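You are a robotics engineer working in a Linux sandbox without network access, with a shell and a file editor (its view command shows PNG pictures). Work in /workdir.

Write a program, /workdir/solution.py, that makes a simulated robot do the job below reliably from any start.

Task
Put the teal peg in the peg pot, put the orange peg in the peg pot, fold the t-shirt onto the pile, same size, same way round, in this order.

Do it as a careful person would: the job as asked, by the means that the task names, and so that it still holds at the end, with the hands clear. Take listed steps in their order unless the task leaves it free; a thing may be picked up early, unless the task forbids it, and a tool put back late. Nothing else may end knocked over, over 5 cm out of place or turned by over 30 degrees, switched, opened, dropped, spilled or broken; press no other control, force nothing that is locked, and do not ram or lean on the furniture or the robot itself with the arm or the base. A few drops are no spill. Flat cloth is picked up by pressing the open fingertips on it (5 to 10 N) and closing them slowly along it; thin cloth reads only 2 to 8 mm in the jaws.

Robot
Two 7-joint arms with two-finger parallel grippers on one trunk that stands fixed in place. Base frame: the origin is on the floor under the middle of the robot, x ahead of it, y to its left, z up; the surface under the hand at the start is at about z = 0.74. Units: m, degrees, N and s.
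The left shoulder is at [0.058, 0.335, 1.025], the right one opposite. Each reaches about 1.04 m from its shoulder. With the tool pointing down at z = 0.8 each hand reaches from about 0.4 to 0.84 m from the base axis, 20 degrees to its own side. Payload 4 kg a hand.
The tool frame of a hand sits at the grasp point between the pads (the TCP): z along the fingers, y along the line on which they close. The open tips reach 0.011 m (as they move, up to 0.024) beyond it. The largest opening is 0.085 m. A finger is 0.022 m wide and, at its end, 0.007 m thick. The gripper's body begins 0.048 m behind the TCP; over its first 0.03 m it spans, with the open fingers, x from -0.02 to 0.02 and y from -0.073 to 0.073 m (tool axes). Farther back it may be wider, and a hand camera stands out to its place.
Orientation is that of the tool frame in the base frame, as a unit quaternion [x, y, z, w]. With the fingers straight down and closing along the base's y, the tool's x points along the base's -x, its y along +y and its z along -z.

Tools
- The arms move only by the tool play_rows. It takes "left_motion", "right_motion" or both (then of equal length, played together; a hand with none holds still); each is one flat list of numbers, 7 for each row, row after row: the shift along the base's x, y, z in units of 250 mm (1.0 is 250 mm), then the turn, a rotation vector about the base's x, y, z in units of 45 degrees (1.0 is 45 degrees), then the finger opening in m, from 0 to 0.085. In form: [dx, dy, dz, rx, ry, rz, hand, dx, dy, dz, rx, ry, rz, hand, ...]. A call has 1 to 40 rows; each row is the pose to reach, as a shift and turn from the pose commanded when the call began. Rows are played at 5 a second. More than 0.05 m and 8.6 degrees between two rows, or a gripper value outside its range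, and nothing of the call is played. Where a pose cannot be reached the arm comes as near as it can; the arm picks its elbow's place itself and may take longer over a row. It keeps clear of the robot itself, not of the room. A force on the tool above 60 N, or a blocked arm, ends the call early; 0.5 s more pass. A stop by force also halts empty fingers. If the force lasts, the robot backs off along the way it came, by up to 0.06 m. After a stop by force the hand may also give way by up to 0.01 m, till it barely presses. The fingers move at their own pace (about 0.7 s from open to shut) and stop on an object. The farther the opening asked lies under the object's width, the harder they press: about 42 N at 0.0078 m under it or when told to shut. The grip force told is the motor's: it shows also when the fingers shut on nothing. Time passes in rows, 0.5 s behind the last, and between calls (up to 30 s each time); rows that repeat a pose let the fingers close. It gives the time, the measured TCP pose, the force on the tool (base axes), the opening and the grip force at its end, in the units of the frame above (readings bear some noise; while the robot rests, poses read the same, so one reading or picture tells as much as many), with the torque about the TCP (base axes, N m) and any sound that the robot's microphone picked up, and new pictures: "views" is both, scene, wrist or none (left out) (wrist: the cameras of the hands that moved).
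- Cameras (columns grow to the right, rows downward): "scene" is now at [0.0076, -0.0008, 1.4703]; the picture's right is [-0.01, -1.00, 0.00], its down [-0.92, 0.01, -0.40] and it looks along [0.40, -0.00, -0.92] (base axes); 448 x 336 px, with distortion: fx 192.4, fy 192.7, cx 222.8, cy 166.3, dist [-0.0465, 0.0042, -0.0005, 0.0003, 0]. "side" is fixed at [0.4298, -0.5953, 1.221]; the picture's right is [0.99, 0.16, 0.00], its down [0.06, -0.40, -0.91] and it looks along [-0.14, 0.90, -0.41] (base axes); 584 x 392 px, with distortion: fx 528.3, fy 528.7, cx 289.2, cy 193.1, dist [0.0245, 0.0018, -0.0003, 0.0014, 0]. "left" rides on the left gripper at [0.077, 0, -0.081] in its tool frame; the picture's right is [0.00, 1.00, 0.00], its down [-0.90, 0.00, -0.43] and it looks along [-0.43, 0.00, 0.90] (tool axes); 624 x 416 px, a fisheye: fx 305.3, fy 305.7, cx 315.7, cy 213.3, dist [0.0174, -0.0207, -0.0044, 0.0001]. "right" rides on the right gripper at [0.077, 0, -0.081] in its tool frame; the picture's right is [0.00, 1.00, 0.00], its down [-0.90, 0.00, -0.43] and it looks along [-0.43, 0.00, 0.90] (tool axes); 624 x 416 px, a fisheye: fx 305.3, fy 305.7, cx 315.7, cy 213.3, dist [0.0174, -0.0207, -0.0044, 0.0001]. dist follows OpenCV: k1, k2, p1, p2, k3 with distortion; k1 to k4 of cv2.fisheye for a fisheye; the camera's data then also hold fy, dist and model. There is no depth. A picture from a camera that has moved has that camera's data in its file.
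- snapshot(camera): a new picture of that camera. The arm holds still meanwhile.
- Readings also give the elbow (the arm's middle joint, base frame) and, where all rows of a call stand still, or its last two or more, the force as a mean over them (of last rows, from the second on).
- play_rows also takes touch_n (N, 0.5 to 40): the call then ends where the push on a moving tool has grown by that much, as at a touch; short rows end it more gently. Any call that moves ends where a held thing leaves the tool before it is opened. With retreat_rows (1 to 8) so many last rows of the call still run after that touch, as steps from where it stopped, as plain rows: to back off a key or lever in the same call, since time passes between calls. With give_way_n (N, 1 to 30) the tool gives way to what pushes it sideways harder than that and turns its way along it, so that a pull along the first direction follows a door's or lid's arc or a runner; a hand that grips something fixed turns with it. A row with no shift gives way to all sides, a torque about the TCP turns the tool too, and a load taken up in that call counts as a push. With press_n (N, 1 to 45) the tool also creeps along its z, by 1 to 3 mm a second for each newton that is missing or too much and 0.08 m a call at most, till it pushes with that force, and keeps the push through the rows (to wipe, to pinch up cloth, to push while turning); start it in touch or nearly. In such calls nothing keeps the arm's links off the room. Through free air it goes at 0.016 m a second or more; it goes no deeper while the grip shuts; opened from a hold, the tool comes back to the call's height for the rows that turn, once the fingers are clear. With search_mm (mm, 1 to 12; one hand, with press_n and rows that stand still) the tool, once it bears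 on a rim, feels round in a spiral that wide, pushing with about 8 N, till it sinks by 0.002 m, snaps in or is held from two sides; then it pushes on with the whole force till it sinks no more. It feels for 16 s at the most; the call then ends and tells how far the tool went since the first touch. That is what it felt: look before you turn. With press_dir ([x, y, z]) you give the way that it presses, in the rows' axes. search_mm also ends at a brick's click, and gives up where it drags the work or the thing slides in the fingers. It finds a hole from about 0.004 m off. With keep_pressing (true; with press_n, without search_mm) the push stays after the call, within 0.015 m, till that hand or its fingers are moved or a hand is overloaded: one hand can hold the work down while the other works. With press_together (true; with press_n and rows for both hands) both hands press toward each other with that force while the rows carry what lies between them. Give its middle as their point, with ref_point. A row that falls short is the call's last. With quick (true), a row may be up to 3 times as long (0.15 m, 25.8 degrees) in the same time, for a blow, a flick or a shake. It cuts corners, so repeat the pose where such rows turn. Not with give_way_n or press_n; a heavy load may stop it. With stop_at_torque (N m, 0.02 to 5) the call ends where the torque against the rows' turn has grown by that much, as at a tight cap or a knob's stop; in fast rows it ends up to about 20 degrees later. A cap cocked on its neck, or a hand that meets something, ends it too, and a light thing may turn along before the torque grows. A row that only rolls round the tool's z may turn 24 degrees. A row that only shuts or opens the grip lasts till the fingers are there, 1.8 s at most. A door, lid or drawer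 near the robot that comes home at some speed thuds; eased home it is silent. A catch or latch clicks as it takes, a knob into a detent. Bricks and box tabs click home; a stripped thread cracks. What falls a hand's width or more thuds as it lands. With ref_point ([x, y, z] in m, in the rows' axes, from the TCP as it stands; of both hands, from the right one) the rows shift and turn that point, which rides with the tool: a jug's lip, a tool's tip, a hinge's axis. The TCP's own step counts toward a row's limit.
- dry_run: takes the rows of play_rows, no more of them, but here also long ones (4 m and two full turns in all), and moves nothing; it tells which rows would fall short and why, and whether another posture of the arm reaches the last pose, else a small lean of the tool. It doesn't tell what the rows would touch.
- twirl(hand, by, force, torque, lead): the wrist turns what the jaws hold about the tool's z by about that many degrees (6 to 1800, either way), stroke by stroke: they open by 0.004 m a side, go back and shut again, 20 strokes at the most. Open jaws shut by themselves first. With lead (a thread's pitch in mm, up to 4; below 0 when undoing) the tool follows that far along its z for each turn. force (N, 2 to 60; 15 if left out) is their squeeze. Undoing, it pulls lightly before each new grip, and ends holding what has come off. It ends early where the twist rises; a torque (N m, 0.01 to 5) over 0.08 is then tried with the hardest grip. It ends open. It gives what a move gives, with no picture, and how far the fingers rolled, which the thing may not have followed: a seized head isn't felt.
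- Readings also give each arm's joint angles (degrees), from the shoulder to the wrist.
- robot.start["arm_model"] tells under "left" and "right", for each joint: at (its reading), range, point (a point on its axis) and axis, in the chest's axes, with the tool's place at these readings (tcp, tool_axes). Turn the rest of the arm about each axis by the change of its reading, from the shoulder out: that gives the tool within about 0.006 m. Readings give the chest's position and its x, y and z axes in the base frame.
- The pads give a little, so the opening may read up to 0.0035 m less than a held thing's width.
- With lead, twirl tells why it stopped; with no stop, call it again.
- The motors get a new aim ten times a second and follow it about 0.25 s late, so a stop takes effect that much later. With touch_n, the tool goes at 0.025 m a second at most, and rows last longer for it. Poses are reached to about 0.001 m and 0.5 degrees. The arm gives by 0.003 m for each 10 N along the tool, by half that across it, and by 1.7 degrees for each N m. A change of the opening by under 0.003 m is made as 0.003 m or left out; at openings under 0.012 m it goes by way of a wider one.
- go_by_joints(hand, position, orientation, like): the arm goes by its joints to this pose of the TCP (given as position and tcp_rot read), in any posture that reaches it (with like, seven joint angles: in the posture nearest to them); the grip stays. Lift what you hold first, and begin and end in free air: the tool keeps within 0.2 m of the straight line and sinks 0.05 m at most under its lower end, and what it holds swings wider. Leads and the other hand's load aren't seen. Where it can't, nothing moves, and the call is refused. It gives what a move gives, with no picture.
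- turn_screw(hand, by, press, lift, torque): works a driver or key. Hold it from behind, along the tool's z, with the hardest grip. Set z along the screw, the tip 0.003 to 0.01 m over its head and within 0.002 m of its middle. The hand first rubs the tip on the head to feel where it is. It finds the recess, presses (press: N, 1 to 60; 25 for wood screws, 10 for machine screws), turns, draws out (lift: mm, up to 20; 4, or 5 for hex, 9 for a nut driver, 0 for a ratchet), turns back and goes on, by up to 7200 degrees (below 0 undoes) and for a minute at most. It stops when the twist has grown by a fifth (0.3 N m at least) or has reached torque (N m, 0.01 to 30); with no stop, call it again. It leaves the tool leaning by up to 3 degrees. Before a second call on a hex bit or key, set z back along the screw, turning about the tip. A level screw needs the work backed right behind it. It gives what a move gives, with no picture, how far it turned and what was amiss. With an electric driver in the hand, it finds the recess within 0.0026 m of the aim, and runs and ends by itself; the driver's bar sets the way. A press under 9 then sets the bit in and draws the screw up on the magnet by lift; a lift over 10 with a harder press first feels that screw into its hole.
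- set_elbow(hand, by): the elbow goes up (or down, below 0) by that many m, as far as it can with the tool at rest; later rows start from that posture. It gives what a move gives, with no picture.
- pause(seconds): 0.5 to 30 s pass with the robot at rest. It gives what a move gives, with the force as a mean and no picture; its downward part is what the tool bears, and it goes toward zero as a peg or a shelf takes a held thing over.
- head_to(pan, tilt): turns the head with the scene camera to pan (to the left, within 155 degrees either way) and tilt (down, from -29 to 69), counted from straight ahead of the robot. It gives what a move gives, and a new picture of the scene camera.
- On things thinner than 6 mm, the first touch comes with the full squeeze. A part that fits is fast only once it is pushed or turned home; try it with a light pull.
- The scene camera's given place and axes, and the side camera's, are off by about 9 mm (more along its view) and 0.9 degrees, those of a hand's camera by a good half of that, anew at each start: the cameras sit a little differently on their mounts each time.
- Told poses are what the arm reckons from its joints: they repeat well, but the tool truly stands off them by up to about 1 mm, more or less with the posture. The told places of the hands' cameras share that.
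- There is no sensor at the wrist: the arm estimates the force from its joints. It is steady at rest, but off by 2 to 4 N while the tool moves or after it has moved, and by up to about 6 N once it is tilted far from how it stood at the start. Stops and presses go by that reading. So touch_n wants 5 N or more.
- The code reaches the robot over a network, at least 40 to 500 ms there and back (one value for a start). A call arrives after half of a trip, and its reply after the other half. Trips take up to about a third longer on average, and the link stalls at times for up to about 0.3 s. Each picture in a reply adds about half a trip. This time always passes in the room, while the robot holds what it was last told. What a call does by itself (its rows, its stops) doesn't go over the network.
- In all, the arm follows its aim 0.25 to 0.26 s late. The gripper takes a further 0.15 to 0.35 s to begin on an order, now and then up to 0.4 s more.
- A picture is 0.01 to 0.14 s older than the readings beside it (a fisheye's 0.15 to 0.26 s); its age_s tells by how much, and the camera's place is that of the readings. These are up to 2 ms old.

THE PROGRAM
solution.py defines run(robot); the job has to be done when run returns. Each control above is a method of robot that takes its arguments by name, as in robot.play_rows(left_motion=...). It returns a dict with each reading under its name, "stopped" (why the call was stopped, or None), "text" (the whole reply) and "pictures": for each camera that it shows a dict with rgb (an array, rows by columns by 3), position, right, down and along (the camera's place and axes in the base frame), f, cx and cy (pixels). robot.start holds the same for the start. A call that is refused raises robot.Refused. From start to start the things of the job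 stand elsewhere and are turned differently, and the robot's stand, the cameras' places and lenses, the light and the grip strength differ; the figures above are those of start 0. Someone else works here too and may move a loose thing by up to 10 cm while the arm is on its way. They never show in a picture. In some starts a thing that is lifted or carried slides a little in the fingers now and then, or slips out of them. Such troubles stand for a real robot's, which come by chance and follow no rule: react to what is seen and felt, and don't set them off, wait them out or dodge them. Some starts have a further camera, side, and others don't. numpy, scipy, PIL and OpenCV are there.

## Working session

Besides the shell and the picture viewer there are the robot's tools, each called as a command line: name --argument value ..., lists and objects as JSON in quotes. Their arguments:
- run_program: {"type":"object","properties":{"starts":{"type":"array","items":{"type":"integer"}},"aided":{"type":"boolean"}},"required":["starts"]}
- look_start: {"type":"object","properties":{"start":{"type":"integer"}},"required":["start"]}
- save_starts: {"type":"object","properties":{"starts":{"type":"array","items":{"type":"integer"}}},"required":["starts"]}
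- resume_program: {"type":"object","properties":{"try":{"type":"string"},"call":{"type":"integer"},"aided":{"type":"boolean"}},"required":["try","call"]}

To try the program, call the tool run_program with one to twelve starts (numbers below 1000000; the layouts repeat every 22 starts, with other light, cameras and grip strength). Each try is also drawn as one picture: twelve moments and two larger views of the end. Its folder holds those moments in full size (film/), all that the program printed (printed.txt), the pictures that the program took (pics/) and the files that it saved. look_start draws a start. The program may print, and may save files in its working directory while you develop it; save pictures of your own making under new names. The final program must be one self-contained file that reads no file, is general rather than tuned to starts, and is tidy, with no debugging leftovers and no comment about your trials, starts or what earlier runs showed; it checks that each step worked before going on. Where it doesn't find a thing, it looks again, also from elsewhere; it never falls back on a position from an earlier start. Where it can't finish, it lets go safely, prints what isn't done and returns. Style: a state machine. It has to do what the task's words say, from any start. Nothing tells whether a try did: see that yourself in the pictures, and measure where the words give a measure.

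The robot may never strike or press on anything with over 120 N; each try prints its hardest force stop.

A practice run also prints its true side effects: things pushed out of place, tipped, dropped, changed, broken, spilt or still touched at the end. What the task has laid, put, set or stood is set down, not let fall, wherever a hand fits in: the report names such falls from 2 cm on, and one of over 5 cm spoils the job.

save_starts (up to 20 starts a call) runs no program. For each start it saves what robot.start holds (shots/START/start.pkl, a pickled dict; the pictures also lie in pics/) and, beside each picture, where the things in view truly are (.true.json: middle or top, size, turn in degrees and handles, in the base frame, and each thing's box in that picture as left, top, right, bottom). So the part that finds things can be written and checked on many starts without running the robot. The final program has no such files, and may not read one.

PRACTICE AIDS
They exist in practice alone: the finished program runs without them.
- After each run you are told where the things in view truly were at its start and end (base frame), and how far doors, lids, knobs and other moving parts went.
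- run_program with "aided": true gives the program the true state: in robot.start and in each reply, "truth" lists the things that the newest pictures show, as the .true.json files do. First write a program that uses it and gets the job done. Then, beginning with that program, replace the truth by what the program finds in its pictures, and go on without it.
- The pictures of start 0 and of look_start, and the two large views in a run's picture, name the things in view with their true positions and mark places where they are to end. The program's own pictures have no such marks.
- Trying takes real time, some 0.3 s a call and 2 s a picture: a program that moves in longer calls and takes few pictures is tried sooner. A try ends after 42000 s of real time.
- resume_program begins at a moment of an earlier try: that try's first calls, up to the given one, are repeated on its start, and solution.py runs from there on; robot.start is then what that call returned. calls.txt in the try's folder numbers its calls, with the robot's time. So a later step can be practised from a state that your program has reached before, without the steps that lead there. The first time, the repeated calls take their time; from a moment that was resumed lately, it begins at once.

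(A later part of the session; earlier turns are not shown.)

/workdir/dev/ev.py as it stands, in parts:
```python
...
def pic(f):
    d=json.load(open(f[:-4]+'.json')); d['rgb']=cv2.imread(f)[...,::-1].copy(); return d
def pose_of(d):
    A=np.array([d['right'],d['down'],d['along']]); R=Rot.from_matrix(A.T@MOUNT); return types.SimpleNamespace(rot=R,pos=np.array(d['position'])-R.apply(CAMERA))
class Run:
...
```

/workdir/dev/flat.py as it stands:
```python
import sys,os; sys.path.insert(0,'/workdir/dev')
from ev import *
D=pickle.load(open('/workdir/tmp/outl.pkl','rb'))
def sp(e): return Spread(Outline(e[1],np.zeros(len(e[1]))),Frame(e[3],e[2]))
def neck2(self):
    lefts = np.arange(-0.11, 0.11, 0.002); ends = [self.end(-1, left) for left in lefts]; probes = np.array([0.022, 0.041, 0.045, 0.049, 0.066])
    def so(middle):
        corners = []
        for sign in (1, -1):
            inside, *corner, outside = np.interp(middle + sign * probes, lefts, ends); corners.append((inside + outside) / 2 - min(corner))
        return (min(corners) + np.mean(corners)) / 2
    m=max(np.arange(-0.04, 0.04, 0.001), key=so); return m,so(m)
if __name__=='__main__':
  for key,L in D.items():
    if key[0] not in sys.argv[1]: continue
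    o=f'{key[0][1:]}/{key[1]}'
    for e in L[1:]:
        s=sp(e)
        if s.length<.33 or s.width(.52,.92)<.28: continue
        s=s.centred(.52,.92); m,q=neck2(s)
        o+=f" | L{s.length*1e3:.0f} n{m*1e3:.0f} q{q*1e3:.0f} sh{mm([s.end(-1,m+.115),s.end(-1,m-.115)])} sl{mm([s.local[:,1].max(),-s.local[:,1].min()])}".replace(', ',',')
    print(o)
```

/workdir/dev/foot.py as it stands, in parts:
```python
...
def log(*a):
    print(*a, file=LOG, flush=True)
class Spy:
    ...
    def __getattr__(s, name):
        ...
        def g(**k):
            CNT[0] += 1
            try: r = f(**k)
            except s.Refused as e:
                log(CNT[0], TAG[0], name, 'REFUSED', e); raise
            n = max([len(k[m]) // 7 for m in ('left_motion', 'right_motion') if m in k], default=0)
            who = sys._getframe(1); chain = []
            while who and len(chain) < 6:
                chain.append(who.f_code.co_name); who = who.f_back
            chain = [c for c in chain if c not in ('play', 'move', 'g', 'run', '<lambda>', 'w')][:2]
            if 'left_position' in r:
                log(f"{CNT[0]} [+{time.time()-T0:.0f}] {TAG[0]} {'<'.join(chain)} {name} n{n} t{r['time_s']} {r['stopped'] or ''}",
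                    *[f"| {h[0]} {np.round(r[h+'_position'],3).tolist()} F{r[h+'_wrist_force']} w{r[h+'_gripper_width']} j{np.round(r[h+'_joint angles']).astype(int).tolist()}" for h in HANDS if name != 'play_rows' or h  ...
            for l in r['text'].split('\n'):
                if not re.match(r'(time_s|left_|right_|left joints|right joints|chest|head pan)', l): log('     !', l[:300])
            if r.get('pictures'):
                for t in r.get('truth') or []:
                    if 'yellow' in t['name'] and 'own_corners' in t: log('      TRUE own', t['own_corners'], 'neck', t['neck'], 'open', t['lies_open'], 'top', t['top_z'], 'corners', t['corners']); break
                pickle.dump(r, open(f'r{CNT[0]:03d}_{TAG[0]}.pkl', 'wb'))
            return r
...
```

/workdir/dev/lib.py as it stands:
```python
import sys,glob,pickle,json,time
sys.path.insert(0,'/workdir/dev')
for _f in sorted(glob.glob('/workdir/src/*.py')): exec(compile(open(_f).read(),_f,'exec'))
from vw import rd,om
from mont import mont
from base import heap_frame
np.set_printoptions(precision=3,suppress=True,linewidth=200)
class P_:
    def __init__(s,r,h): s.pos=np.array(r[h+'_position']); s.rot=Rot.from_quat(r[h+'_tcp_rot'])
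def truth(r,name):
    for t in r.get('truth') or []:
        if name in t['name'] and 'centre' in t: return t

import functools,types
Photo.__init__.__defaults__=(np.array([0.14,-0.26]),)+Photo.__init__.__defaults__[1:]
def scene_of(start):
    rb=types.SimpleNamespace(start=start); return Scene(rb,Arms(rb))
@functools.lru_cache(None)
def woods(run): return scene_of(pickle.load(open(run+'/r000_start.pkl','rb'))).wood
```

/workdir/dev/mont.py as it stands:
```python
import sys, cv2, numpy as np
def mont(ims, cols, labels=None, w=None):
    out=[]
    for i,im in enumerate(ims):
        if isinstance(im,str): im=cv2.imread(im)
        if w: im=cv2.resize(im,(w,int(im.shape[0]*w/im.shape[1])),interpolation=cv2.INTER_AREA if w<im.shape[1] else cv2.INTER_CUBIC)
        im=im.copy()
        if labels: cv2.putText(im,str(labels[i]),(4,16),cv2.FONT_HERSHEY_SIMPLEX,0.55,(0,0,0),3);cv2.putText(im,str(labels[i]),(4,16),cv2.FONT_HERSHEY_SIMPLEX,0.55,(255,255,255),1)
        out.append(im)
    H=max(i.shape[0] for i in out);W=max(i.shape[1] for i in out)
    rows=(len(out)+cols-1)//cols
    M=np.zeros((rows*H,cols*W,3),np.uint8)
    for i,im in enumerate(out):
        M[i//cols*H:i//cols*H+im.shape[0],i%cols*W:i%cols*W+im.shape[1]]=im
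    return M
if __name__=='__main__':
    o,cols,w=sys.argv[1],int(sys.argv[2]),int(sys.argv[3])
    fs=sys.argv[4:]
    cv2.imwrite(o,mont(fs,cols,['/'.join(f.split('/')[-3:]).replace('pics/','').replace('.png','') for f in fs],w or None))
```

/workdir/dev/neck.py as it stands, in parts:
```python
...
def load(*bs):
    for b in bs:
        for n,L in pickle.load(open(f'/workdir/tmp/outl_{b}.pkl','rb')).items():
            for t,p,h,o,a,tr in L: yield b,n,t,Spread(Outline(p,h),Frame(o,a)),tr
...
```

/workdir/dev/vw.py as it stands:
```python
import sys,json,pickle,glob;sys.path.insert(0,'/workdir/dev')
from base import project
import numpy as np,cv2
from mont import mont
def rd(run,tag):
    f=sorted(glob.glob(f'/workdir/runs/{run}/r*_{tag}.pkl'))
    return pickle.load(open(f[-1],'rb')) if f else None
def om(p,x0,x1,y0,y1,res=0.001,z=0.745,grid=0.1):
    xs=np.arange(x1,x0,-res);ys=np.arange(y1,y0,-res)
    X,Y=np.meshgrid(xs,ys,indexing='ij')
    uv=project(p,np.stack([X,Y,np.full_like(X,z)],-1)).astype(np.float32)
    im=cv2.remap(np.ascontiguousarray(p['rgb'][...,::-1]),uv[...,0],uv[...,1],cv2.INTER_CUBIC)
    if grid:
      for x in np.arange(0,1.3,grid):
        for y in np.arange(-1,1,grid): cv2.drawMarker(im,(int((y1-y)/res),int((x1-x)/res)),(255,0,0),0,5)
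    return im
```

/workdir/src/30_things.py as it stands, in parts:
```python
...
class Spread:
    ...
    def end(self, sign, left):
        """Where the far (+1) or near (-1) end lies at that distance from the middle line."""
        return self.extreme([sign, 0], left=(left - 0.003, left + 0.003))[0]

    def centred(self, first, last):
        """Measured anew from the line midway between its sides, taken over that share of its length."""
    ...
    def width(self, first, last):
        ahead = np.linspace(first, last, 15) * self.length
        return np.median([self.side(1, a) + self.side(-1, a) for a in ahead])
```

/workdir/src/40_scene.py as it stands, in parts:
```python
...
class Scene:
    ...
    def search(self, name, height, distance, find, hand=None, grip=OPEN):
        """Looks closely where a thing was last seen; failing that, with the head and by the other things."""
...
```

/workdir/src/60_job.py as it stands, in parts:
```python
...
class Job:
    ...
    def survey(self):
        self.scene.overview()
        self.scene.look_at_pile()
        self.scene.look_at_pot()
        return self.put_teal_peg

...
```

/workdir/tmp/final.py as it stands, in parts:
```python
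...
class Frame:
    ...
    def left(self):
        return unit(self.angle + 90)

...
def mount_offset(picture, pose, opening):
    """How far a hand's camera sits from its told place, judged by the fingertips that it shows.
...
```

View /workdir/tmp/a.png

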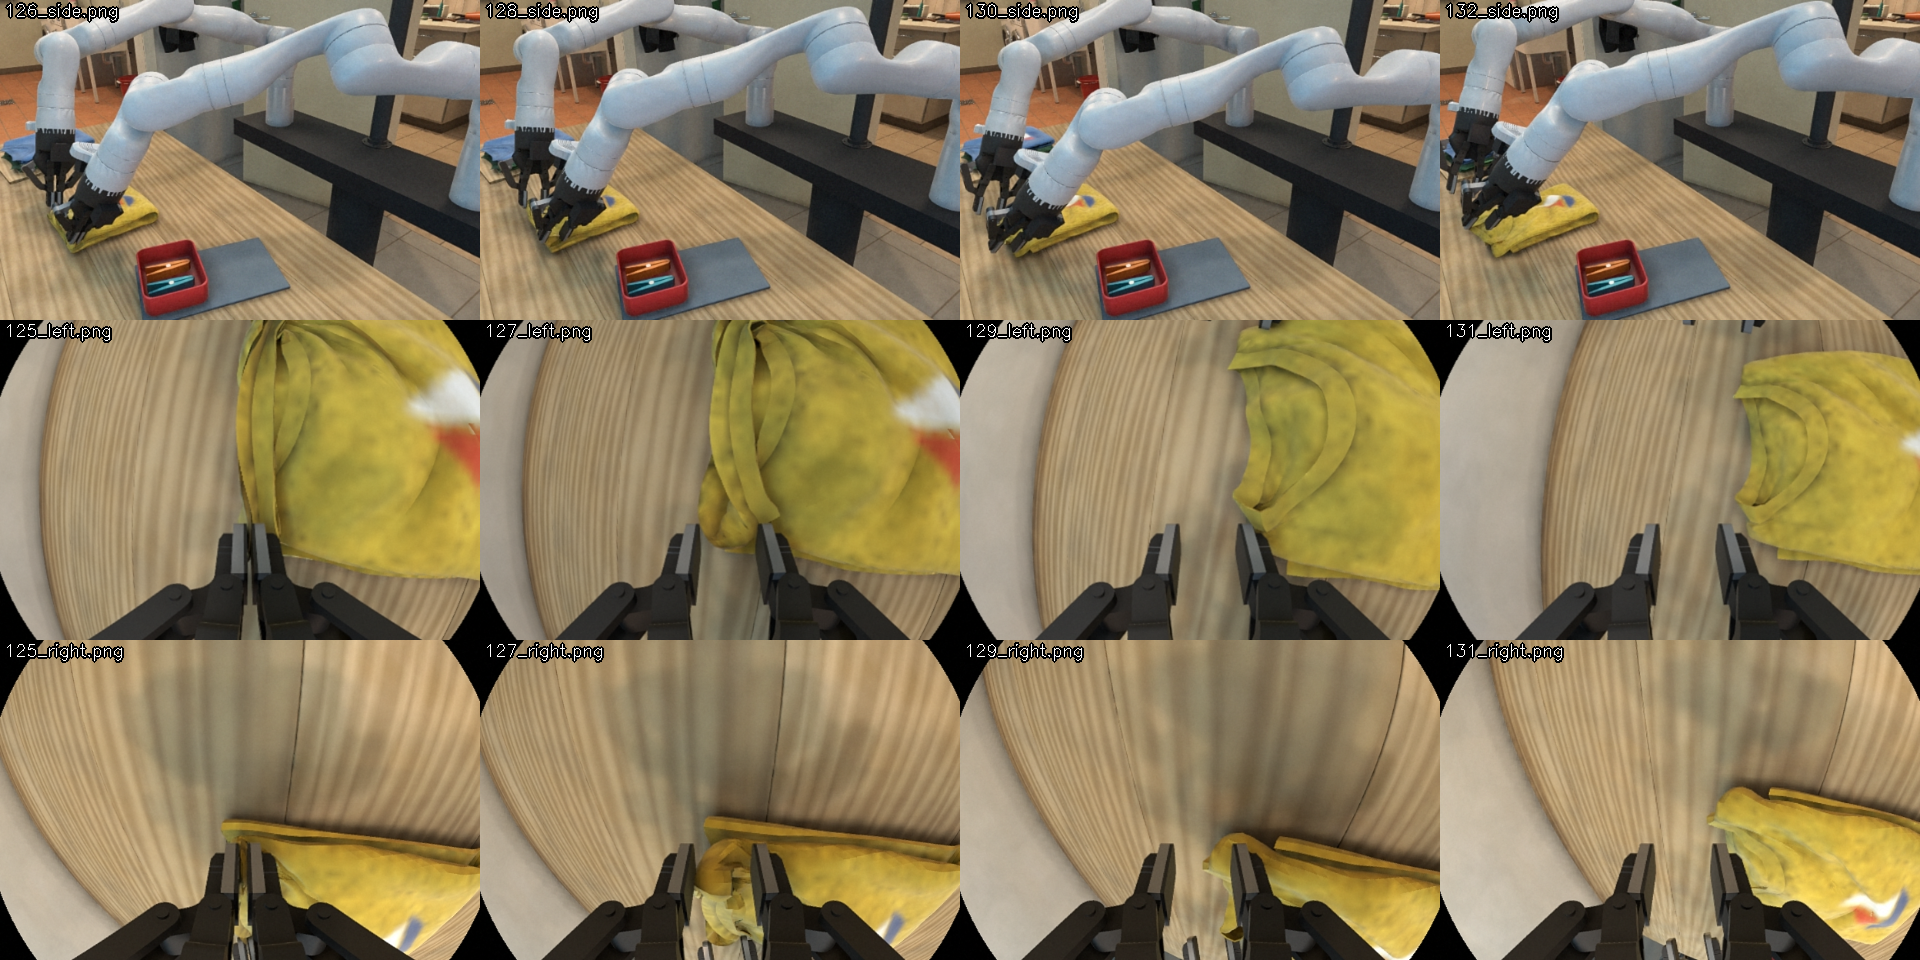

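```bash
cd /workdir; python - <<'E'
import re,glob
for d in sorted(glob.glob('runs/019_start*')):
    L=[l for l in open(d+'/log.txt') if re.match(r'\d+ \[',l)]
    T=[(l.split()[2],l.split()[3],int(re.search(r' n(\d+) ',l).group(1)),float(re.search(r' t([\d.]+)',l).group(1))) for l in L]
    o=[]; seen=set()
    for a,b in zip(T,T[1:]):
        if b[1].startswith('release') and (b[0],b[1]) not in seen: seen.add((b[0],b[1])); o.append(f"{b[0].replace('fold_','')[:5]} {b[3]-a[3]-.2*b[2]-.5:.1f}")
    print(d[-3:],' | '.join(o))
E
```

```text
200 turn_ 1.5 | smoot 0.7 | left_ 0.3 | right 0.2 | acros 1.2 | stack 0.1
204 turn_ 0.7 | smoot 0.7 | left_ 0.3 | right 0.3 | acros 0.1 | stack 0.1
210 turn_ 1.0 | smoot 0.7 | left_ 0.4 | right 0.3 | acros 0.2 | stack 0.4 | stack 0.2 | strai 0.3
311 turn_ 0.3 | smoot 0.9 | free_ 1.5 | left_ 0.3 | right 0.3 | acros 1.1 | stack 1.1
313 turn_ 1.3 | smoot 0.6 | free_ 0.8 | left_ 0.8 | right 0.1 | acros 0.8 | stack 0.8
317 turn_ 0.1 | smoot 0.7 | free_ 1.0 | left_ 0.8 | right 0.9 | acros 0.1 | stack 0.3
318 turn_ 0.5 | smoot 0.7 | free_ 1.5 | left_ 0.5 | right 1.0 | acros 0.5 | stack 1.1
319 turn_ 0.1 | smoot 0.7 | free_ 0.2 | left_ 0.2 | right 0.1 | acros 0.3 | stack 0.2 | stack 0.1 | strai 0.0
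320 turn_ 0.8 | smoot 1.5 | free_ 0.3 | left_ 0.9 | right 0.0 | acros 0.1 | stack 0.3 | stack 0.7
326 turn_ 0.2 | smoot 0.7 | free_ 0.2 | left_ -0.0 | right 0.1 | acros 0.1 | stack 0.1
328 turn_ 0.1 | smoot 0.8 | free_ 0.2 | left_ 0.1 | right 0.0 | acros 0.1 | stack 0.3 | stack 0.0
329 turn_ 0.2 | smoot 0.6 | free_ 1.3 | left_ 0.3 | right 0.4 | acros 0.2 | stack 1.0
```

```bash
cd /workdir; cat > dev/neck3.py <<'E'
import sys; sys.path.insert(0,'/workdir/dev')
from flat import *
def q3(self):
    lefts = np.arange(-0.13, 0.13, 0.002); ends = [self.end(-1, left) for left in lefts]; probes = np.array([-0.023, -0.004, 0.0, 0.004, 0.021])
    def so(middle,half):
        corners = []
        for sign in (1, -1):
            inside, *corner, outside = np.interp(middle + sign * (half+probes), lefts, ends); corners.append((inside + outside) / 2 - min(corner))
        return (min(corners) + np.mean(corners)) / 2
    return max((so(m,h),m,h) for m in np.arange(-0.04, 0.04, 0.001) for h in (.045,.051,.057,.063))
R=[]
for key,L in D.items():
    for i,e in enumerate(L[2:]):
        s=sp(e)
        if s.length<.33 or s.width(.52,.92)<.28: continue
        s=s.centred(.52,.92); q,m,h=q3(s); R.append((round(q*1e3,1),f'{key[0][1:]}/{key[1]}#{i}',round(m*1e3),round(h*1e3),round(s.length*1e3)))
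R.sort(); print(len(R)); print(*R[:22],sep='\n')
E
python dev/neck3.py; awk '/== put_teal/,/== spread_by/' runs/019_start313/log.txt | grep -v "TRUE\|look<\|rest<" | sed -E 's/\[\+[0-9]+\] //; s/ j\[[^]]*\]//g; s/play_rows //; s/, /,/g; s/put_//' | cut -c1-170; python - <<'E'
import sys; sys.path.insert(0,'/workdir/dev')
from lib import *
fs=sorted(glob.glob('/workdir/runs/019_start313/pics/*left.png')); print([f.split('/')[-1][:3] for f in fs])
F=fs[2:6]+fs[-1:]
cv2.imwrite('/workdir/tmp/a.png',mont([cv2.resize(cv2.imread(f)[20:260,190:440],None,fx=1.5,fy=1.5) for f in F],5,[f.split('/')[-1] for f in F]))
E
```

```text
102
(np.float64(2.0), '17/210#1', -39, 51, 403)
(np.float64(2.8), '17/210#4', -40, 51, 390)
(np.float64(3.4), '17/210#2', 39, 63, 396)
(np.float64(3.6), '17/210#0', 37, 57, 407)
(np.float64(4.2), '17/210#3', -34, 57, 393)
(np.float64(4.9), '17/210#6', 33, 45, 440)
(np.float64(5.6), '17/204#0', 21, 63, 422)
(np.float64(6.9), '19/311#6', 1, 57, 441)
(np.float64(7.1), '16/81#0', -13, 57, 436)
(np.float64(7.1), '19/311#4', -3, 57, 442)
(np.float64(7.4), '14/106#0', 2, 57, 431)
(np.float64(7.5), '13/98#0', 12, 57, 436)
(np.float64(7.5), '16/90#0', -8, 45, 437)
(np.float64(7.6), '14/110#0', -2, 57, 432)
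(np.float64(7.6), '17/211#0', 0, 51, 437)
(np.float64(7.8), '17/206#0', 1, 45, 438)
(np.float64(7.8), '19/311#5', 3, 63, 445)
(np.float64(7.9), '17/202#0', 11, 45, 428)
(np.float64(7.9), '17/207#1', 2, 51, 432)
(np.float64(8.0), '13/97#0', -5, 51, 431)
(np.float64(8.0), '17/203#0', -2, 57, 438)
(np.float64(8.1), '19/311#1', 14, 51, 445)
== teal_peg
    search teal {'origin': [0.3054,0.2896],'angle': 86.9} 0.078 0.024
9 teal_peg take_peg<put_peg n15 t32.1  | l [0.305,0.283,0.803] F[0.0,0.5,1.3] w0.0365
10 teal_peg take_peg<put_peg n4 t33.9  | l [0.304,0.283,0.773] F[0.5,-0.6,-0.2] w0.0365
11 teal_peg take_peg<put_peg n1 t35.2  | l [0.304,0.283,0.773] F[0.4,-0.6,-0.2] w0.0182
12 teal_peg take_peg<put_peg n3 t36.4  | l [0.305,0.283,0.874] F[-0.2,-1.6,-0.9] w0.0182
13 teal_peg set_peg<put_peg n13 t39.7  | l [0.547,0.28,0.829] F[0.3,0.2,-0.1] w0.0182
14 teal_peg set_peg<put_peg n6 t41.7 stopped in row 4 (left hand): the force on the tool changed by as much as was asked; the commanded pose now lies on the row's line,as
     ! stopped in row 4 (left hand): the force on the tool changed by as much as was asked; the commanded pose now lies on the row's line,as far along as the tool got
15 teal_peg set_peg<put_peg n2 t42.8  | l [0.547,0.279,0.87] F[-0.4,-1.1,-0.4] w0.0182
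    search pot {'origin': [0.5442,0.2672],'angle': 78.8} 0.125 0.105
17 teal_peg set_peg<put_peg n4 t46.2  | l [0.548,0.286,0.83] F[1.6,-0.7,0.0] w0.0182
18 teal_peg set_peg<put_peg n6 t48.3 stopped in row 4 (left hand): the force on the tool changed by as much as was asked; the commanded pose now lies on the row's line,as
     ! stopped in row 4 (left hand): the force on the tool changed by as much as was asked; the commanded pose now lies on the row's line,as far along as the tool got
19 teal_peg let_go<set_peg n1 t49.5  | l [0.548,0.287,0.801] F[0.0,-0.2,-0.1] w0.0274
20 teal_peg let_go<set_peg n3 t50.8  | l [0.548,0.286,0.902] F[-0.5,-0.9,-1.9] w0.0274
    search pot {'origin': [0.5442,0.2668],'angle': 78.8} 0.125 0.104
== orange_peg
    search orange {'origin': [0.42,0.219],'angle': -82.8} 0.081 0.026
23 orange_peg take_peg<put_peg n10 t57.5  | l [0.42,0.219,0.801] F[-0.5,-0.2,0.3] w0.0365
24 orange_peg take_peg<put_peg n4 t59.3  | l [0.419,0.219,0.771] F[0.4,0.8,0.7] w0.0365
25 orange_peg take_peg<put_peg n1 t60.7  | l [0.419,0.219,0.771] F[0.4,0.9,0.6] w0.0179
26 orange_peg take_peg<put_peg n3 t61.8  | l [0.419,0.218,0.872] F[0.9,-1.3,-1.0] w0.0179
27 orange_peg set_peg<put_peg n10 t64.4  | l [0.54,0.247,0.826] F[-0.4,-0.6,1.5] w0.0179
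28 orange_peg set_peg<put_peg n6 t67.5 stopped in row 6 (left hand): the force on the tool changed by as much as was asked; the commanded pose now lies on the row's line,
     ! stopped in row 6 (left hand): the force on the tool changed by as much as was asked; the commanded pose now lies on the row's line,as far along as the tool got
29 orange_peg let_go<set_peg n1 t68.7  | l [0.54,0.248,0.775] F[0.5,-0.2,0.2] w0.027
30 orange_peg let_go<set_peg n3 t70.0  | l [0.54,0.247,0.876] F[0.2,-0.1,-1.3] w0.027
    search pot {'origin': [0.543,0.2661],'angle': 78.8} 0.124 0.104
== spread_by_cuffs
['000', '009', '011', '021', '028', '029', '041', '042', '043', '055', '065', '075', '087', '096', '105', '121', '135', '145', '160']
```

View /workdir/tmp/a.png

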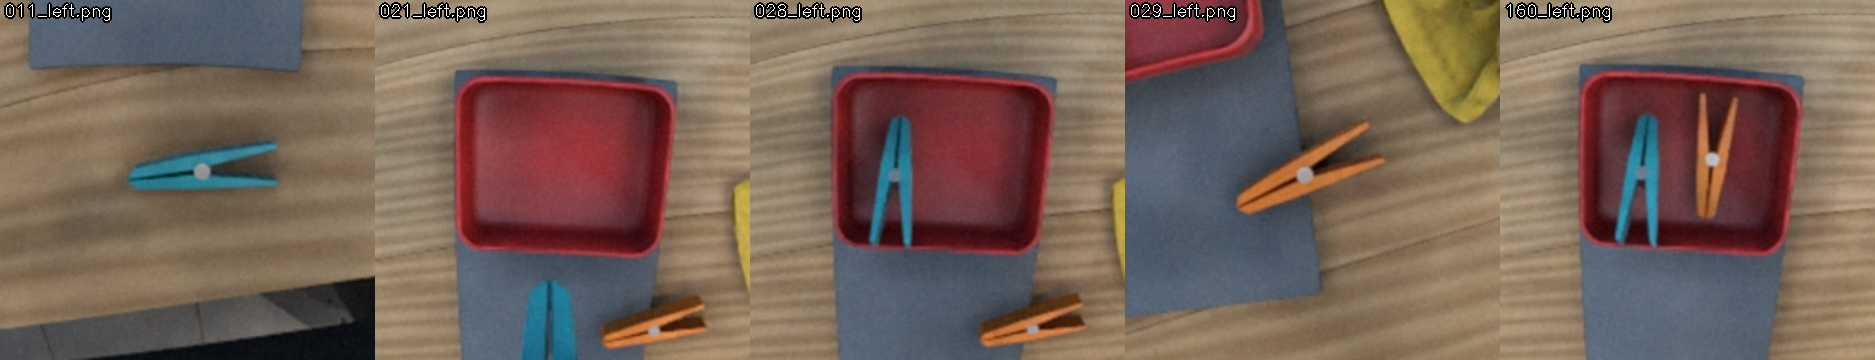

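```bash
cd /workdir; cat > dev/cal.py <<'E'
import sys; sys.path.insert(0,'/workdir/dev')
from ev import *
import re
for d in sorted(glob.glob('/workdir/runs/019_start*')+glob.glob('/workdir/runs/016_start*')):
    off=pickle.load(open(d+'/offsets.pkl','rb')); L=open(d+'/log.txt').read()
    m=re.search(r'search pot (\{.*\}) (\S+) (\S+)',L); f=eval(m.group(1)); p=re.search(r'search pile (\{.*\}) (\S+) (\S+)',L)
    T=[t for r in sorted(glob.glob(d+'/r*survey.pkl')) for t in pickle.load(open(r,'rb')).get('truth',[]) if t['name']=='peg pot' and 'middle' in t]
    print(d[-12:],'L',mm(off['left']),'R',mm(off['right']),'pot',m.group(2),m.group(3),'err',mm(np.array(f['origin'])-T[-1]['middle'][:2]) if T else '','pile',p.group(2),p.group(3))
R=Run('019',313)
for k in [k for k in R.looks if 'left' in R.looks[k]][:9]:
    d=pic(R.looks[k]['left']); o,c=mount_offset(d,pose_of(d),.085); print(k,mm(o),round(c,2))
E
python dev/cal.py | sed 's/, /,/g'
```

```text
016_start100 L [1,-5,-1] R [7,2,2] pot 0.121 0.101 err  pile 0.217 0.181
/016_start81 L [-1,2,6] R [0,0,0] pot 0.12 0.1 err  pile 0.217 0.181
/016_start84 L [-4,0,-6] R [0,-2,-8] pot 0.115 0.098 err  pile 0.212 0.176
/016_start88 L [-2,2,12] R [-3,-2,6] pot 0.125 0.104 err  pile 0.219 0.183
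/016_start89 L [-5,1,1] R [0,-1,2] pot 0.12 0.1 err  pile 0.219 0.18
/016_start90 L [-3,-2,6] R [3,-1,-14] pot 0.123 0.103 err  pile 0.211 0.175
/016_start91 L [-1,-6,3] R [-4,-3,8] pot 0.123 0.103 err  pile 0.222 0.184
/016_start92 L [5,-2,3] R [-4,-2,-4] pot 0.12 0.1 err  pile 0.216 0.179
/016_start94 L [0,1,11] R [1,-5,5] pot 0.12 0.101 err  pile 0.218 0.179
/016_start96 L [-1,-4,-1] R [6,-10,-5] pot 0.12 0.1 err  pile 0.218 0.181
/016_start98 L [-2,-1,0] R [-1,2,9] pot 0.12 0.1 err  pile 0.22 0.184
/016_start99 L [-1,0,-7] R [6,2,11] pot 0.12 0.101 err  pile 0.222 0.184
019_start200 L [0,-6,0] R [3,3,7] pot 0.12 0.101 err  pile 0.22 0.183
019_start204 L [2,4,1] R [4,4,-2] pot 0.12 0.1 err  pile 0.218 0.18
019_start210 L [-3,-6,5] R [-1,-5,6] pot 0.124 0.103 err  pile 0.216 0.18
019_start311 L [-3,-3,10] R [-2,4,-8] pot 0.12 0.1 err  pile 0.216 0.18
019_start313 L [4,-7,8] R [-1,-3,-4] pot 0.125 0.104 err  pile 0.217 0.178
019_start317 L [-4,3,2] R [-3,-1,-6] pot 0.12 0.1 err  pile 0.218 0.18
019_start318 L [1,0,1] R [2,3,8] pot 0.12 0.101 err  pile 0.216 0.18
019_start319 L [1,0,1] R [0,1,11] pot 0.12 0.1 err  pile 0.217 0.179
019_start320 L [-4,-4,3] R [6,-5,4] pot 0.122 0.103 err  pile 0.218 0.18
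019_start326 L [-3,0,5] R [3,1,-1] pot 0.12 0.102 err  pile 0.217 0.179
019_start328 L [2,1,-5] R [-4,3,5] pot 0.12 0.1 err  pile 0.219 0.18
019_start329 L [-3,0,5] R [0,3,12] pot 0.12 0.1 err  pile 0.222 0.184
0 [4,-7,7] 0.46
9 [5,-7,7] -0.31
11 [5,-14,5] -0.02
21 [-16,-1,-13] -0.02
28 [5,-7,7] -0.07
29 [7,-8,1] 0.01
41 [5,-7,6] -0.07
42 [5,-13,1] -0.01
43 [13,-13,-15] -0.04
```

```bash
cd /workdir; ls; wc -l src/*.py; cat dev/var.py; cat dev/build.sh; cat src/00_head.py src/10_motion.py
```

```text
dev
old
pics
runs
shots
solution.py
src
start0
tmp
   24 src/00_head.py
  260 src/10_motion.py
  220 src/20_vision.py
  186 src/30_things.py
  179 src/40_scene.py
  186 src/50_handling.py
  148 src/55_folding.py
  111 src/57_stacking.py
  189 src/60_job.py
 1503 total
SNAP = False
NUDGES = []
FORCE = False
VAR = {}
RESUME = {210: ('019', 87, 'fold_across')}
def release(self, sweeps):
    opened, swept = {}, {}
    for hand, sweep in sweeps.items():
        pose = self.arms.pose[hand].but(grip=PINCH_OPENING)
        opened[hand] = pose = pose.moved(UP * abs(pose.rot.apply([0, pose.grip / 2, 0])[2]))
        swept[hand] = self.arms.reaching(hand, pose.tips + sweep, pose.yaw, pose.grip, pose.lean)
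    cam = 'side' if 'side' in self.arms.robot.start['pictures'] else 'scene'
    for st in (dict(self.arms.pose), opened, swept, self.arms.raised(0.05, swept)):
        self.arms.move(st, views='wrist'); self.arms.robot.snapshot(camera=cam)
Handling.release = release
def stack(self): raise Stuck('end of test')
Job.stack = stack
cd /workdir; cat src/*.py dev/foot.py dev/var.py > solution.py
"""Puts the teal and the orange peg into the peg pot, then folds the t-shirt onto the pile.

The job is a state machine (see Job). Each state looks, acts, checks what came of it and
names the state to go on with. Lengths are in m and angles in degrees, in the base frame.
"""
import math
from collections import Counter
from contextlib import suppress
from dataclasses import dataclass, replace
from functools import partial
from itertools import product

import cv2
import numpy as np
from scipy import ndimage, stats
from scipy.spatial.transform import Rotation as Rot


class Stuck(Exception):
    """The job can't go on; the text tells why."""


class Slipped(Exception):
    """A hand missed the cloth or lost it."""


# ---------------------------------------------------------------- motion

HANDS = ("left", "right")
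SIDE = {"left": 1.0, "right": -1.0}
OTHER = {"left": "right", "right": "left"}
UPPER_ARM, FOREARM, HAND_LENGTH = 0.4207, 0.3144, 0.3095
WRIST_REACH, WRIST_ROLL = 0.712, 135
FINGER_WIDTH, FINGER_THICKNESS = 0.022, 0.007
OPEN = 0.085
UP = np.array([0.0, 0.0, 1.0])
UPRIGHT = np.zeros(2)


def unit(degrees):
    return np.array([math.cos(math.radians(degrees)), math.sin(math.radians(degrees))])


def heading(v):
    return math.degrees(math.atan2(v[1], v[0]))


def wrap(angle, period=360.0):
    return (angle + period / 2) % period - period / 2


def at(xy, z):
    return np.array([xy[0], xy[1], z], float)


def both(make):
    return {hand: make(hand) for hand in HANDS}


def tip_reach(opening):
    """How far the fingertips stand out beyond the TCP; the fingers swing on links."""
    return math.sqrt(0.0575 ** 2 - (opening / 2 - 0.0055) ** 2) - 0.033


TIPS = UP * tip_reach(0.0)


@dataclass(frozen=True, eq=False)
class Pose:
    """A tool pose. The fingers point down, then lean by |lean| degrees toward `lean`.

    yaw turns the tool about the vertical: the camera sits toward yaw + 180 degrees
    and the jaws close along yaw + 90 degrees. It is not wrapped, as the wrist isn't endless.
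    """
    pos: np.ndarray
    yaw: float
    lean: np.ndarray
    grip: float

    @classmethod
    def bringing(cls, carried, point, yaw, lean, grip):
        """The pose that brings `carried`, a point of the tool frame, to `point`."""
        pose = cls(np.array(point, float), yaw, np.array(lean, float), grip)
        return pose.moved(-pose.rot.apply(carried))

    @property
    def rot(self):
        tilt = Rot.from_rotvec([self.lean[1], -self.lean[0], 0.0], degrees=True)
        return tilt * Rot.from_euler("z", self.yaw, degrees=True) * Rot.from_quat([0, 1, 0, 0])

    @property
    def fingers(self):
        return self.rot.apply(UP)

    @property
    def tips(self):
        return self.pos + self.rot.apply(TIPS)

    def but(self, **changes):
        return replace(self, **changes)

    def moved(self, shift):
        return replace(self, pos=self.pos + shift)

    def toward(self, other, t):
        return Pose(self.pos + (other.pos - self.pos) * t, self.yaw + (other.yaw - self.yaw) * t,
                    self.lean + (other.lean - self.lean) * t, self.grip + (other.grip - self.grip) * t)


class Arms:
    """Moves the hands through poses and keeps track of what they were told."""

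    REST = np.array([0.35, 0.52, 1.06])
    REST_JOINTS = [-32.0, 6.0, 0.0, 98.0, 0.0, 76.0, 0.0]

    def __init__(self, robot):
        self.robot = robot
        self.reading = robot.start
        chest = np.array(robot.start["chest position"])
        self.shoulder = both(lambda hand: chest + robot.start["arm_model"][hand]["point"][1])
        self.pose = both(self.guessed)
        self.pose = both(self.measured)

    def joints(self, hand):
        return self.reading[hand + "_joint angles"]

    def width(self, hand):
        return self.reading[hand + "_gripper_width"]

    def push(self, hand):
        """How hard the hand bears down."""
        return self.reading[hand + "_wrist_force"][2]

    def is_shut(self, hand):
        return self.pose[hand].grip == 0

    def guessed(self, hand):
        """A first pose, whose yaw tells by the wrist's joint which way round the wrist is wound."""
        pos = np.array(self.reading[hand + "_position"])
        return Pose(pos, self.easy_yaw(hand, pos) - SIDE[hand] * self.joints(hand)[6], UPRIGHT, OPEN)

    def measured(self, hand):
        rot = Rot.from_quat(self.reading[hand + "_tcp_rot"])
        fingers = rot.apply(UP)
        lean = unit(heading(fingers)) * math.degrees(math.acos(np.clip(-fingers[2], -1, 1)))
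        upright = Rot.from_rotvec([-lean[1], lean[0], 0.0], degrees=True) * rot
        told = self.pose[hand]
        yaw = told.yaw + wrap(heading(upright.apply([-1, 0, 0])) - told.yaw)
        return Pose(np.array(self.reading[hand + "_position"]), yaw, lean, told.grip)

    def nearest(self, point):
        return min(HANDS, key=lambda hand: np.linalg.norm(point[:2] - self.shoulder[hand][:2]))

    def bearing(self, hand, point):
        return heading(np.asarray(point)[:2] - self.shoulder[hand][:2])

    def easy_yaw(self, hand, point):
        """The yaw that has the wrist in the middle of its roll."""
        return 180 + self.bearing(hand, point)

    def yaw_closing(self, hand, point, closing, like=None):
        """A yaw within the wrist's roll whose jaws close along that heading, as near to `like` as can be."""
        easy = self.easy_yaw(hand, point)
        nearest = easy + wrap(closing - 90 - easy, 180)
        yaws = [yaw for yaw in (nearest, nearest - 180, nearest + 180) if abs(yaw - easy) <= WRIST_ROLL]
        return min(yaws, key=lambda yaw: abs(yaw - (easy if like is None else like)))

    def reaches(self, hand, pose):
        """Whether the wrist is within the arm's span and need not bend past its stop."""
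        wrist = pose.pos - HAND_LENGTH * pose.fingers - self.shoulder[hand]
        span = np.linalg.norm(wrist)
        if not 0.28 < span <= WRIST_REACH:
            return False
        crook = math.acos((FOREARM ** 2 + span ** 2 - UPPER_ARM ** 2) / (2 * FOREARM * span))
        slope = math.asin(wrist[2] / span) - crook
        forearm = at(unit(heading(wrist)) * math.cos(slope), math.sin(slope))
        return forearm @ pose.fingers > math.cos(math.radians(100))

    def reaching(self, hand, point, yaw, grip, lean=UPRIGHT, carried=TIPS):
        """The pose with the fingertips at point, leaning along the arm as far as the reach asks."""
        out, easy = unit(self.bearing(hand, point)), self.easy_yaw(hand, point)
        yaw = np.clip(yaw, easy - WRIST_ROLL, easy + WRIST_ROLL)
        for extra in sorted(range(-30, 80, 2), key=abs):
            pose = Pose.bringing(carried, point, yaw, lean + out * extra, grip)
            if self.reaches(hand, pose):
                return pose
        raise Stuck(f"the {hand} hand can't reach {np.round(point, 2)}")

    def raised(self, height, poses):
        """These poses, that much higher."""
        return {hand: self.reaching(hand, pose.tips + UP * height, pose.yaw, pose.grip, pose.lean)
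                for hand, pose in poses.items()}

    def rising(self, hands, level):
        """The way straight up from where these hands are, toward that level."""
        return {hand: self.raised(np.clip(level - self.pose[hand].pos[2], 0, 0.12), {hand: self.pose[hand]})[hand]
                for hand in hands}

    def standing(self, hand, point, yaw, opening, lean=UPRIGHT):
        """The pose with both open fingertips on the level of point.

        It leans across the jaws only, and turns from yaw where the reach asks for more than that.
        """
        slack = self.easy_yaw(hand, point) - yaw
        for turn in range(0, WRIST_ROLL + 1, 5):
            turned = yaw + np.clip(slack, -turn, turn)
            for tilt in sorted(range(-46 - turn // 4, 35, 2), key=lambda tilt: abs(tilt - lean @ unit(turned))):
                corner = UP * FINGER_WIDTH / 2 * abs(math.sin(math.radians(tilt)))
                pose = Pose.bringing(UP * tip_reach(opening), point + corner, turned, unit(turned) * tilt, opening)
                if self.reaches(hand, pose):
                    return pose
        raise Stuck(f"the {hand} hand can't reach {np.round(point, 2)}")

    def resting(self, hand):
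        pos = self.REST * [1, SIDE[hand], 1]
        return Pose(pos, self.easy_yaw(hand, pos), UPRIGHT, 0.0 if self.is_shut(hand) else OPEN)

    def rest(self, *hands):
        """Draws hands up and aside, and brings their arms into the posture with the elbow up."""
        for hand in hands:
            if self.wound_up(hand) and self.pose[hand].pos[2] > 0.95:
                self.unwind(hand)
        self.move(self.rising(hands, 1.0), {hand: self.resting(hand) for hand in hands})
        for hand in hands:
            if self.wound_up(hand):
                self.unwind(hand)

    def make_way_for(self, hand):
        if np.linalg.norm(self.pose[OTHER[hand]].pos - self.resting(OTHER[hand]).pos) > 0.02:
            self.rest(OTHER[hand])

    def wound_up(self, hand):
        """Whether the upper arm or the wrist has rolled far from its middle."""
        return abs(self.joints(hand)[2]) > 45 or abs(self.joints(hand)[6]) > 125

    def unwind(self, hand):
        pose = self.resting(hand)
        try:
            self.reading = self.robot.go_by_joints(hand=hand, position=pose.pos.tolist(),
                                                   orientation=pose.rot.as_quat().tolist(), like=self.REST_JOINTS)
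        except self.robot.Refused:
            return
        self.pose[hand] = pose.but(grip=self.pose[hand].grip)
        self.pose[hand] = self.measured(hand)

    def move(self, *stations, step=0.045, views=None, **options):
        """Goes through stations ({hand: Pose}, optionally with "step") and tells whether it got to the last."""
        hands = [hand for hand in HANDS if any(hand in station for station in stations)]
        now = {hand: self.pose[hand] for hand in hands}
        path = []
        for station in stations:
            goal = {hand: station.get(hand, now[hand]) for hand in hands}
            count = max(self.rows_between(now[hand], goal[hand], station.get("step", step)) for hand in hands)
            path += [{hand: now[hand].toward(goal[hand], k / count) for hand in hands} for k in range(1, count + 1)]
            now = goal
        for first in range(0, len(path), 40):
            if views and first + 40 >= len(path):
                options["views"] = views
            if not self.play(path[first:first + 40], dict(options)):
                return False
        return True

    @staticmethod
    def rows_between(a, b, step):
        turn = math.hypot(np.linalg.norm(b.lean - a.lean), b.yaw - a.yaw) + np.linalg.norm(b.lean - a.lean) * 0.4
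        return max(1, math.ceil(np.linalg.norm(b.pos - a.pos) / step), math.ceil(turn / 8.2))

    def play(self, path, options):
        for hand in path[0]:
            origin, rows = self.pose[hand], []
            back = origin.rot.inv()
            for station in path:
                pose = station[hand]
                rows += [*((pose.pos - origin.pos) / 0.25), *((pose.rot * back).as_rotvec(degrees=True) / 45),
                         min(max(pose.grip, 0.0), OPEN)]
            options[hand + "_motion"] = [round(float(value), 6) for value in rows]
        self.reading = self.robot.play_rows(**options)
        self.pose.update(path[-1])
        arrived = not self.reading["stopped"] and "out of reach" not in self.reading["text"] and all(
            np.linalg.norm(pose.pos - self.reading[hand + "_position"]) < 0.015 for hand, pose in path[-1].items())
        if not arrived:
            for hand in path[-1]:
                self.pose[hand] = self.measured(hand)
        return arrived
```

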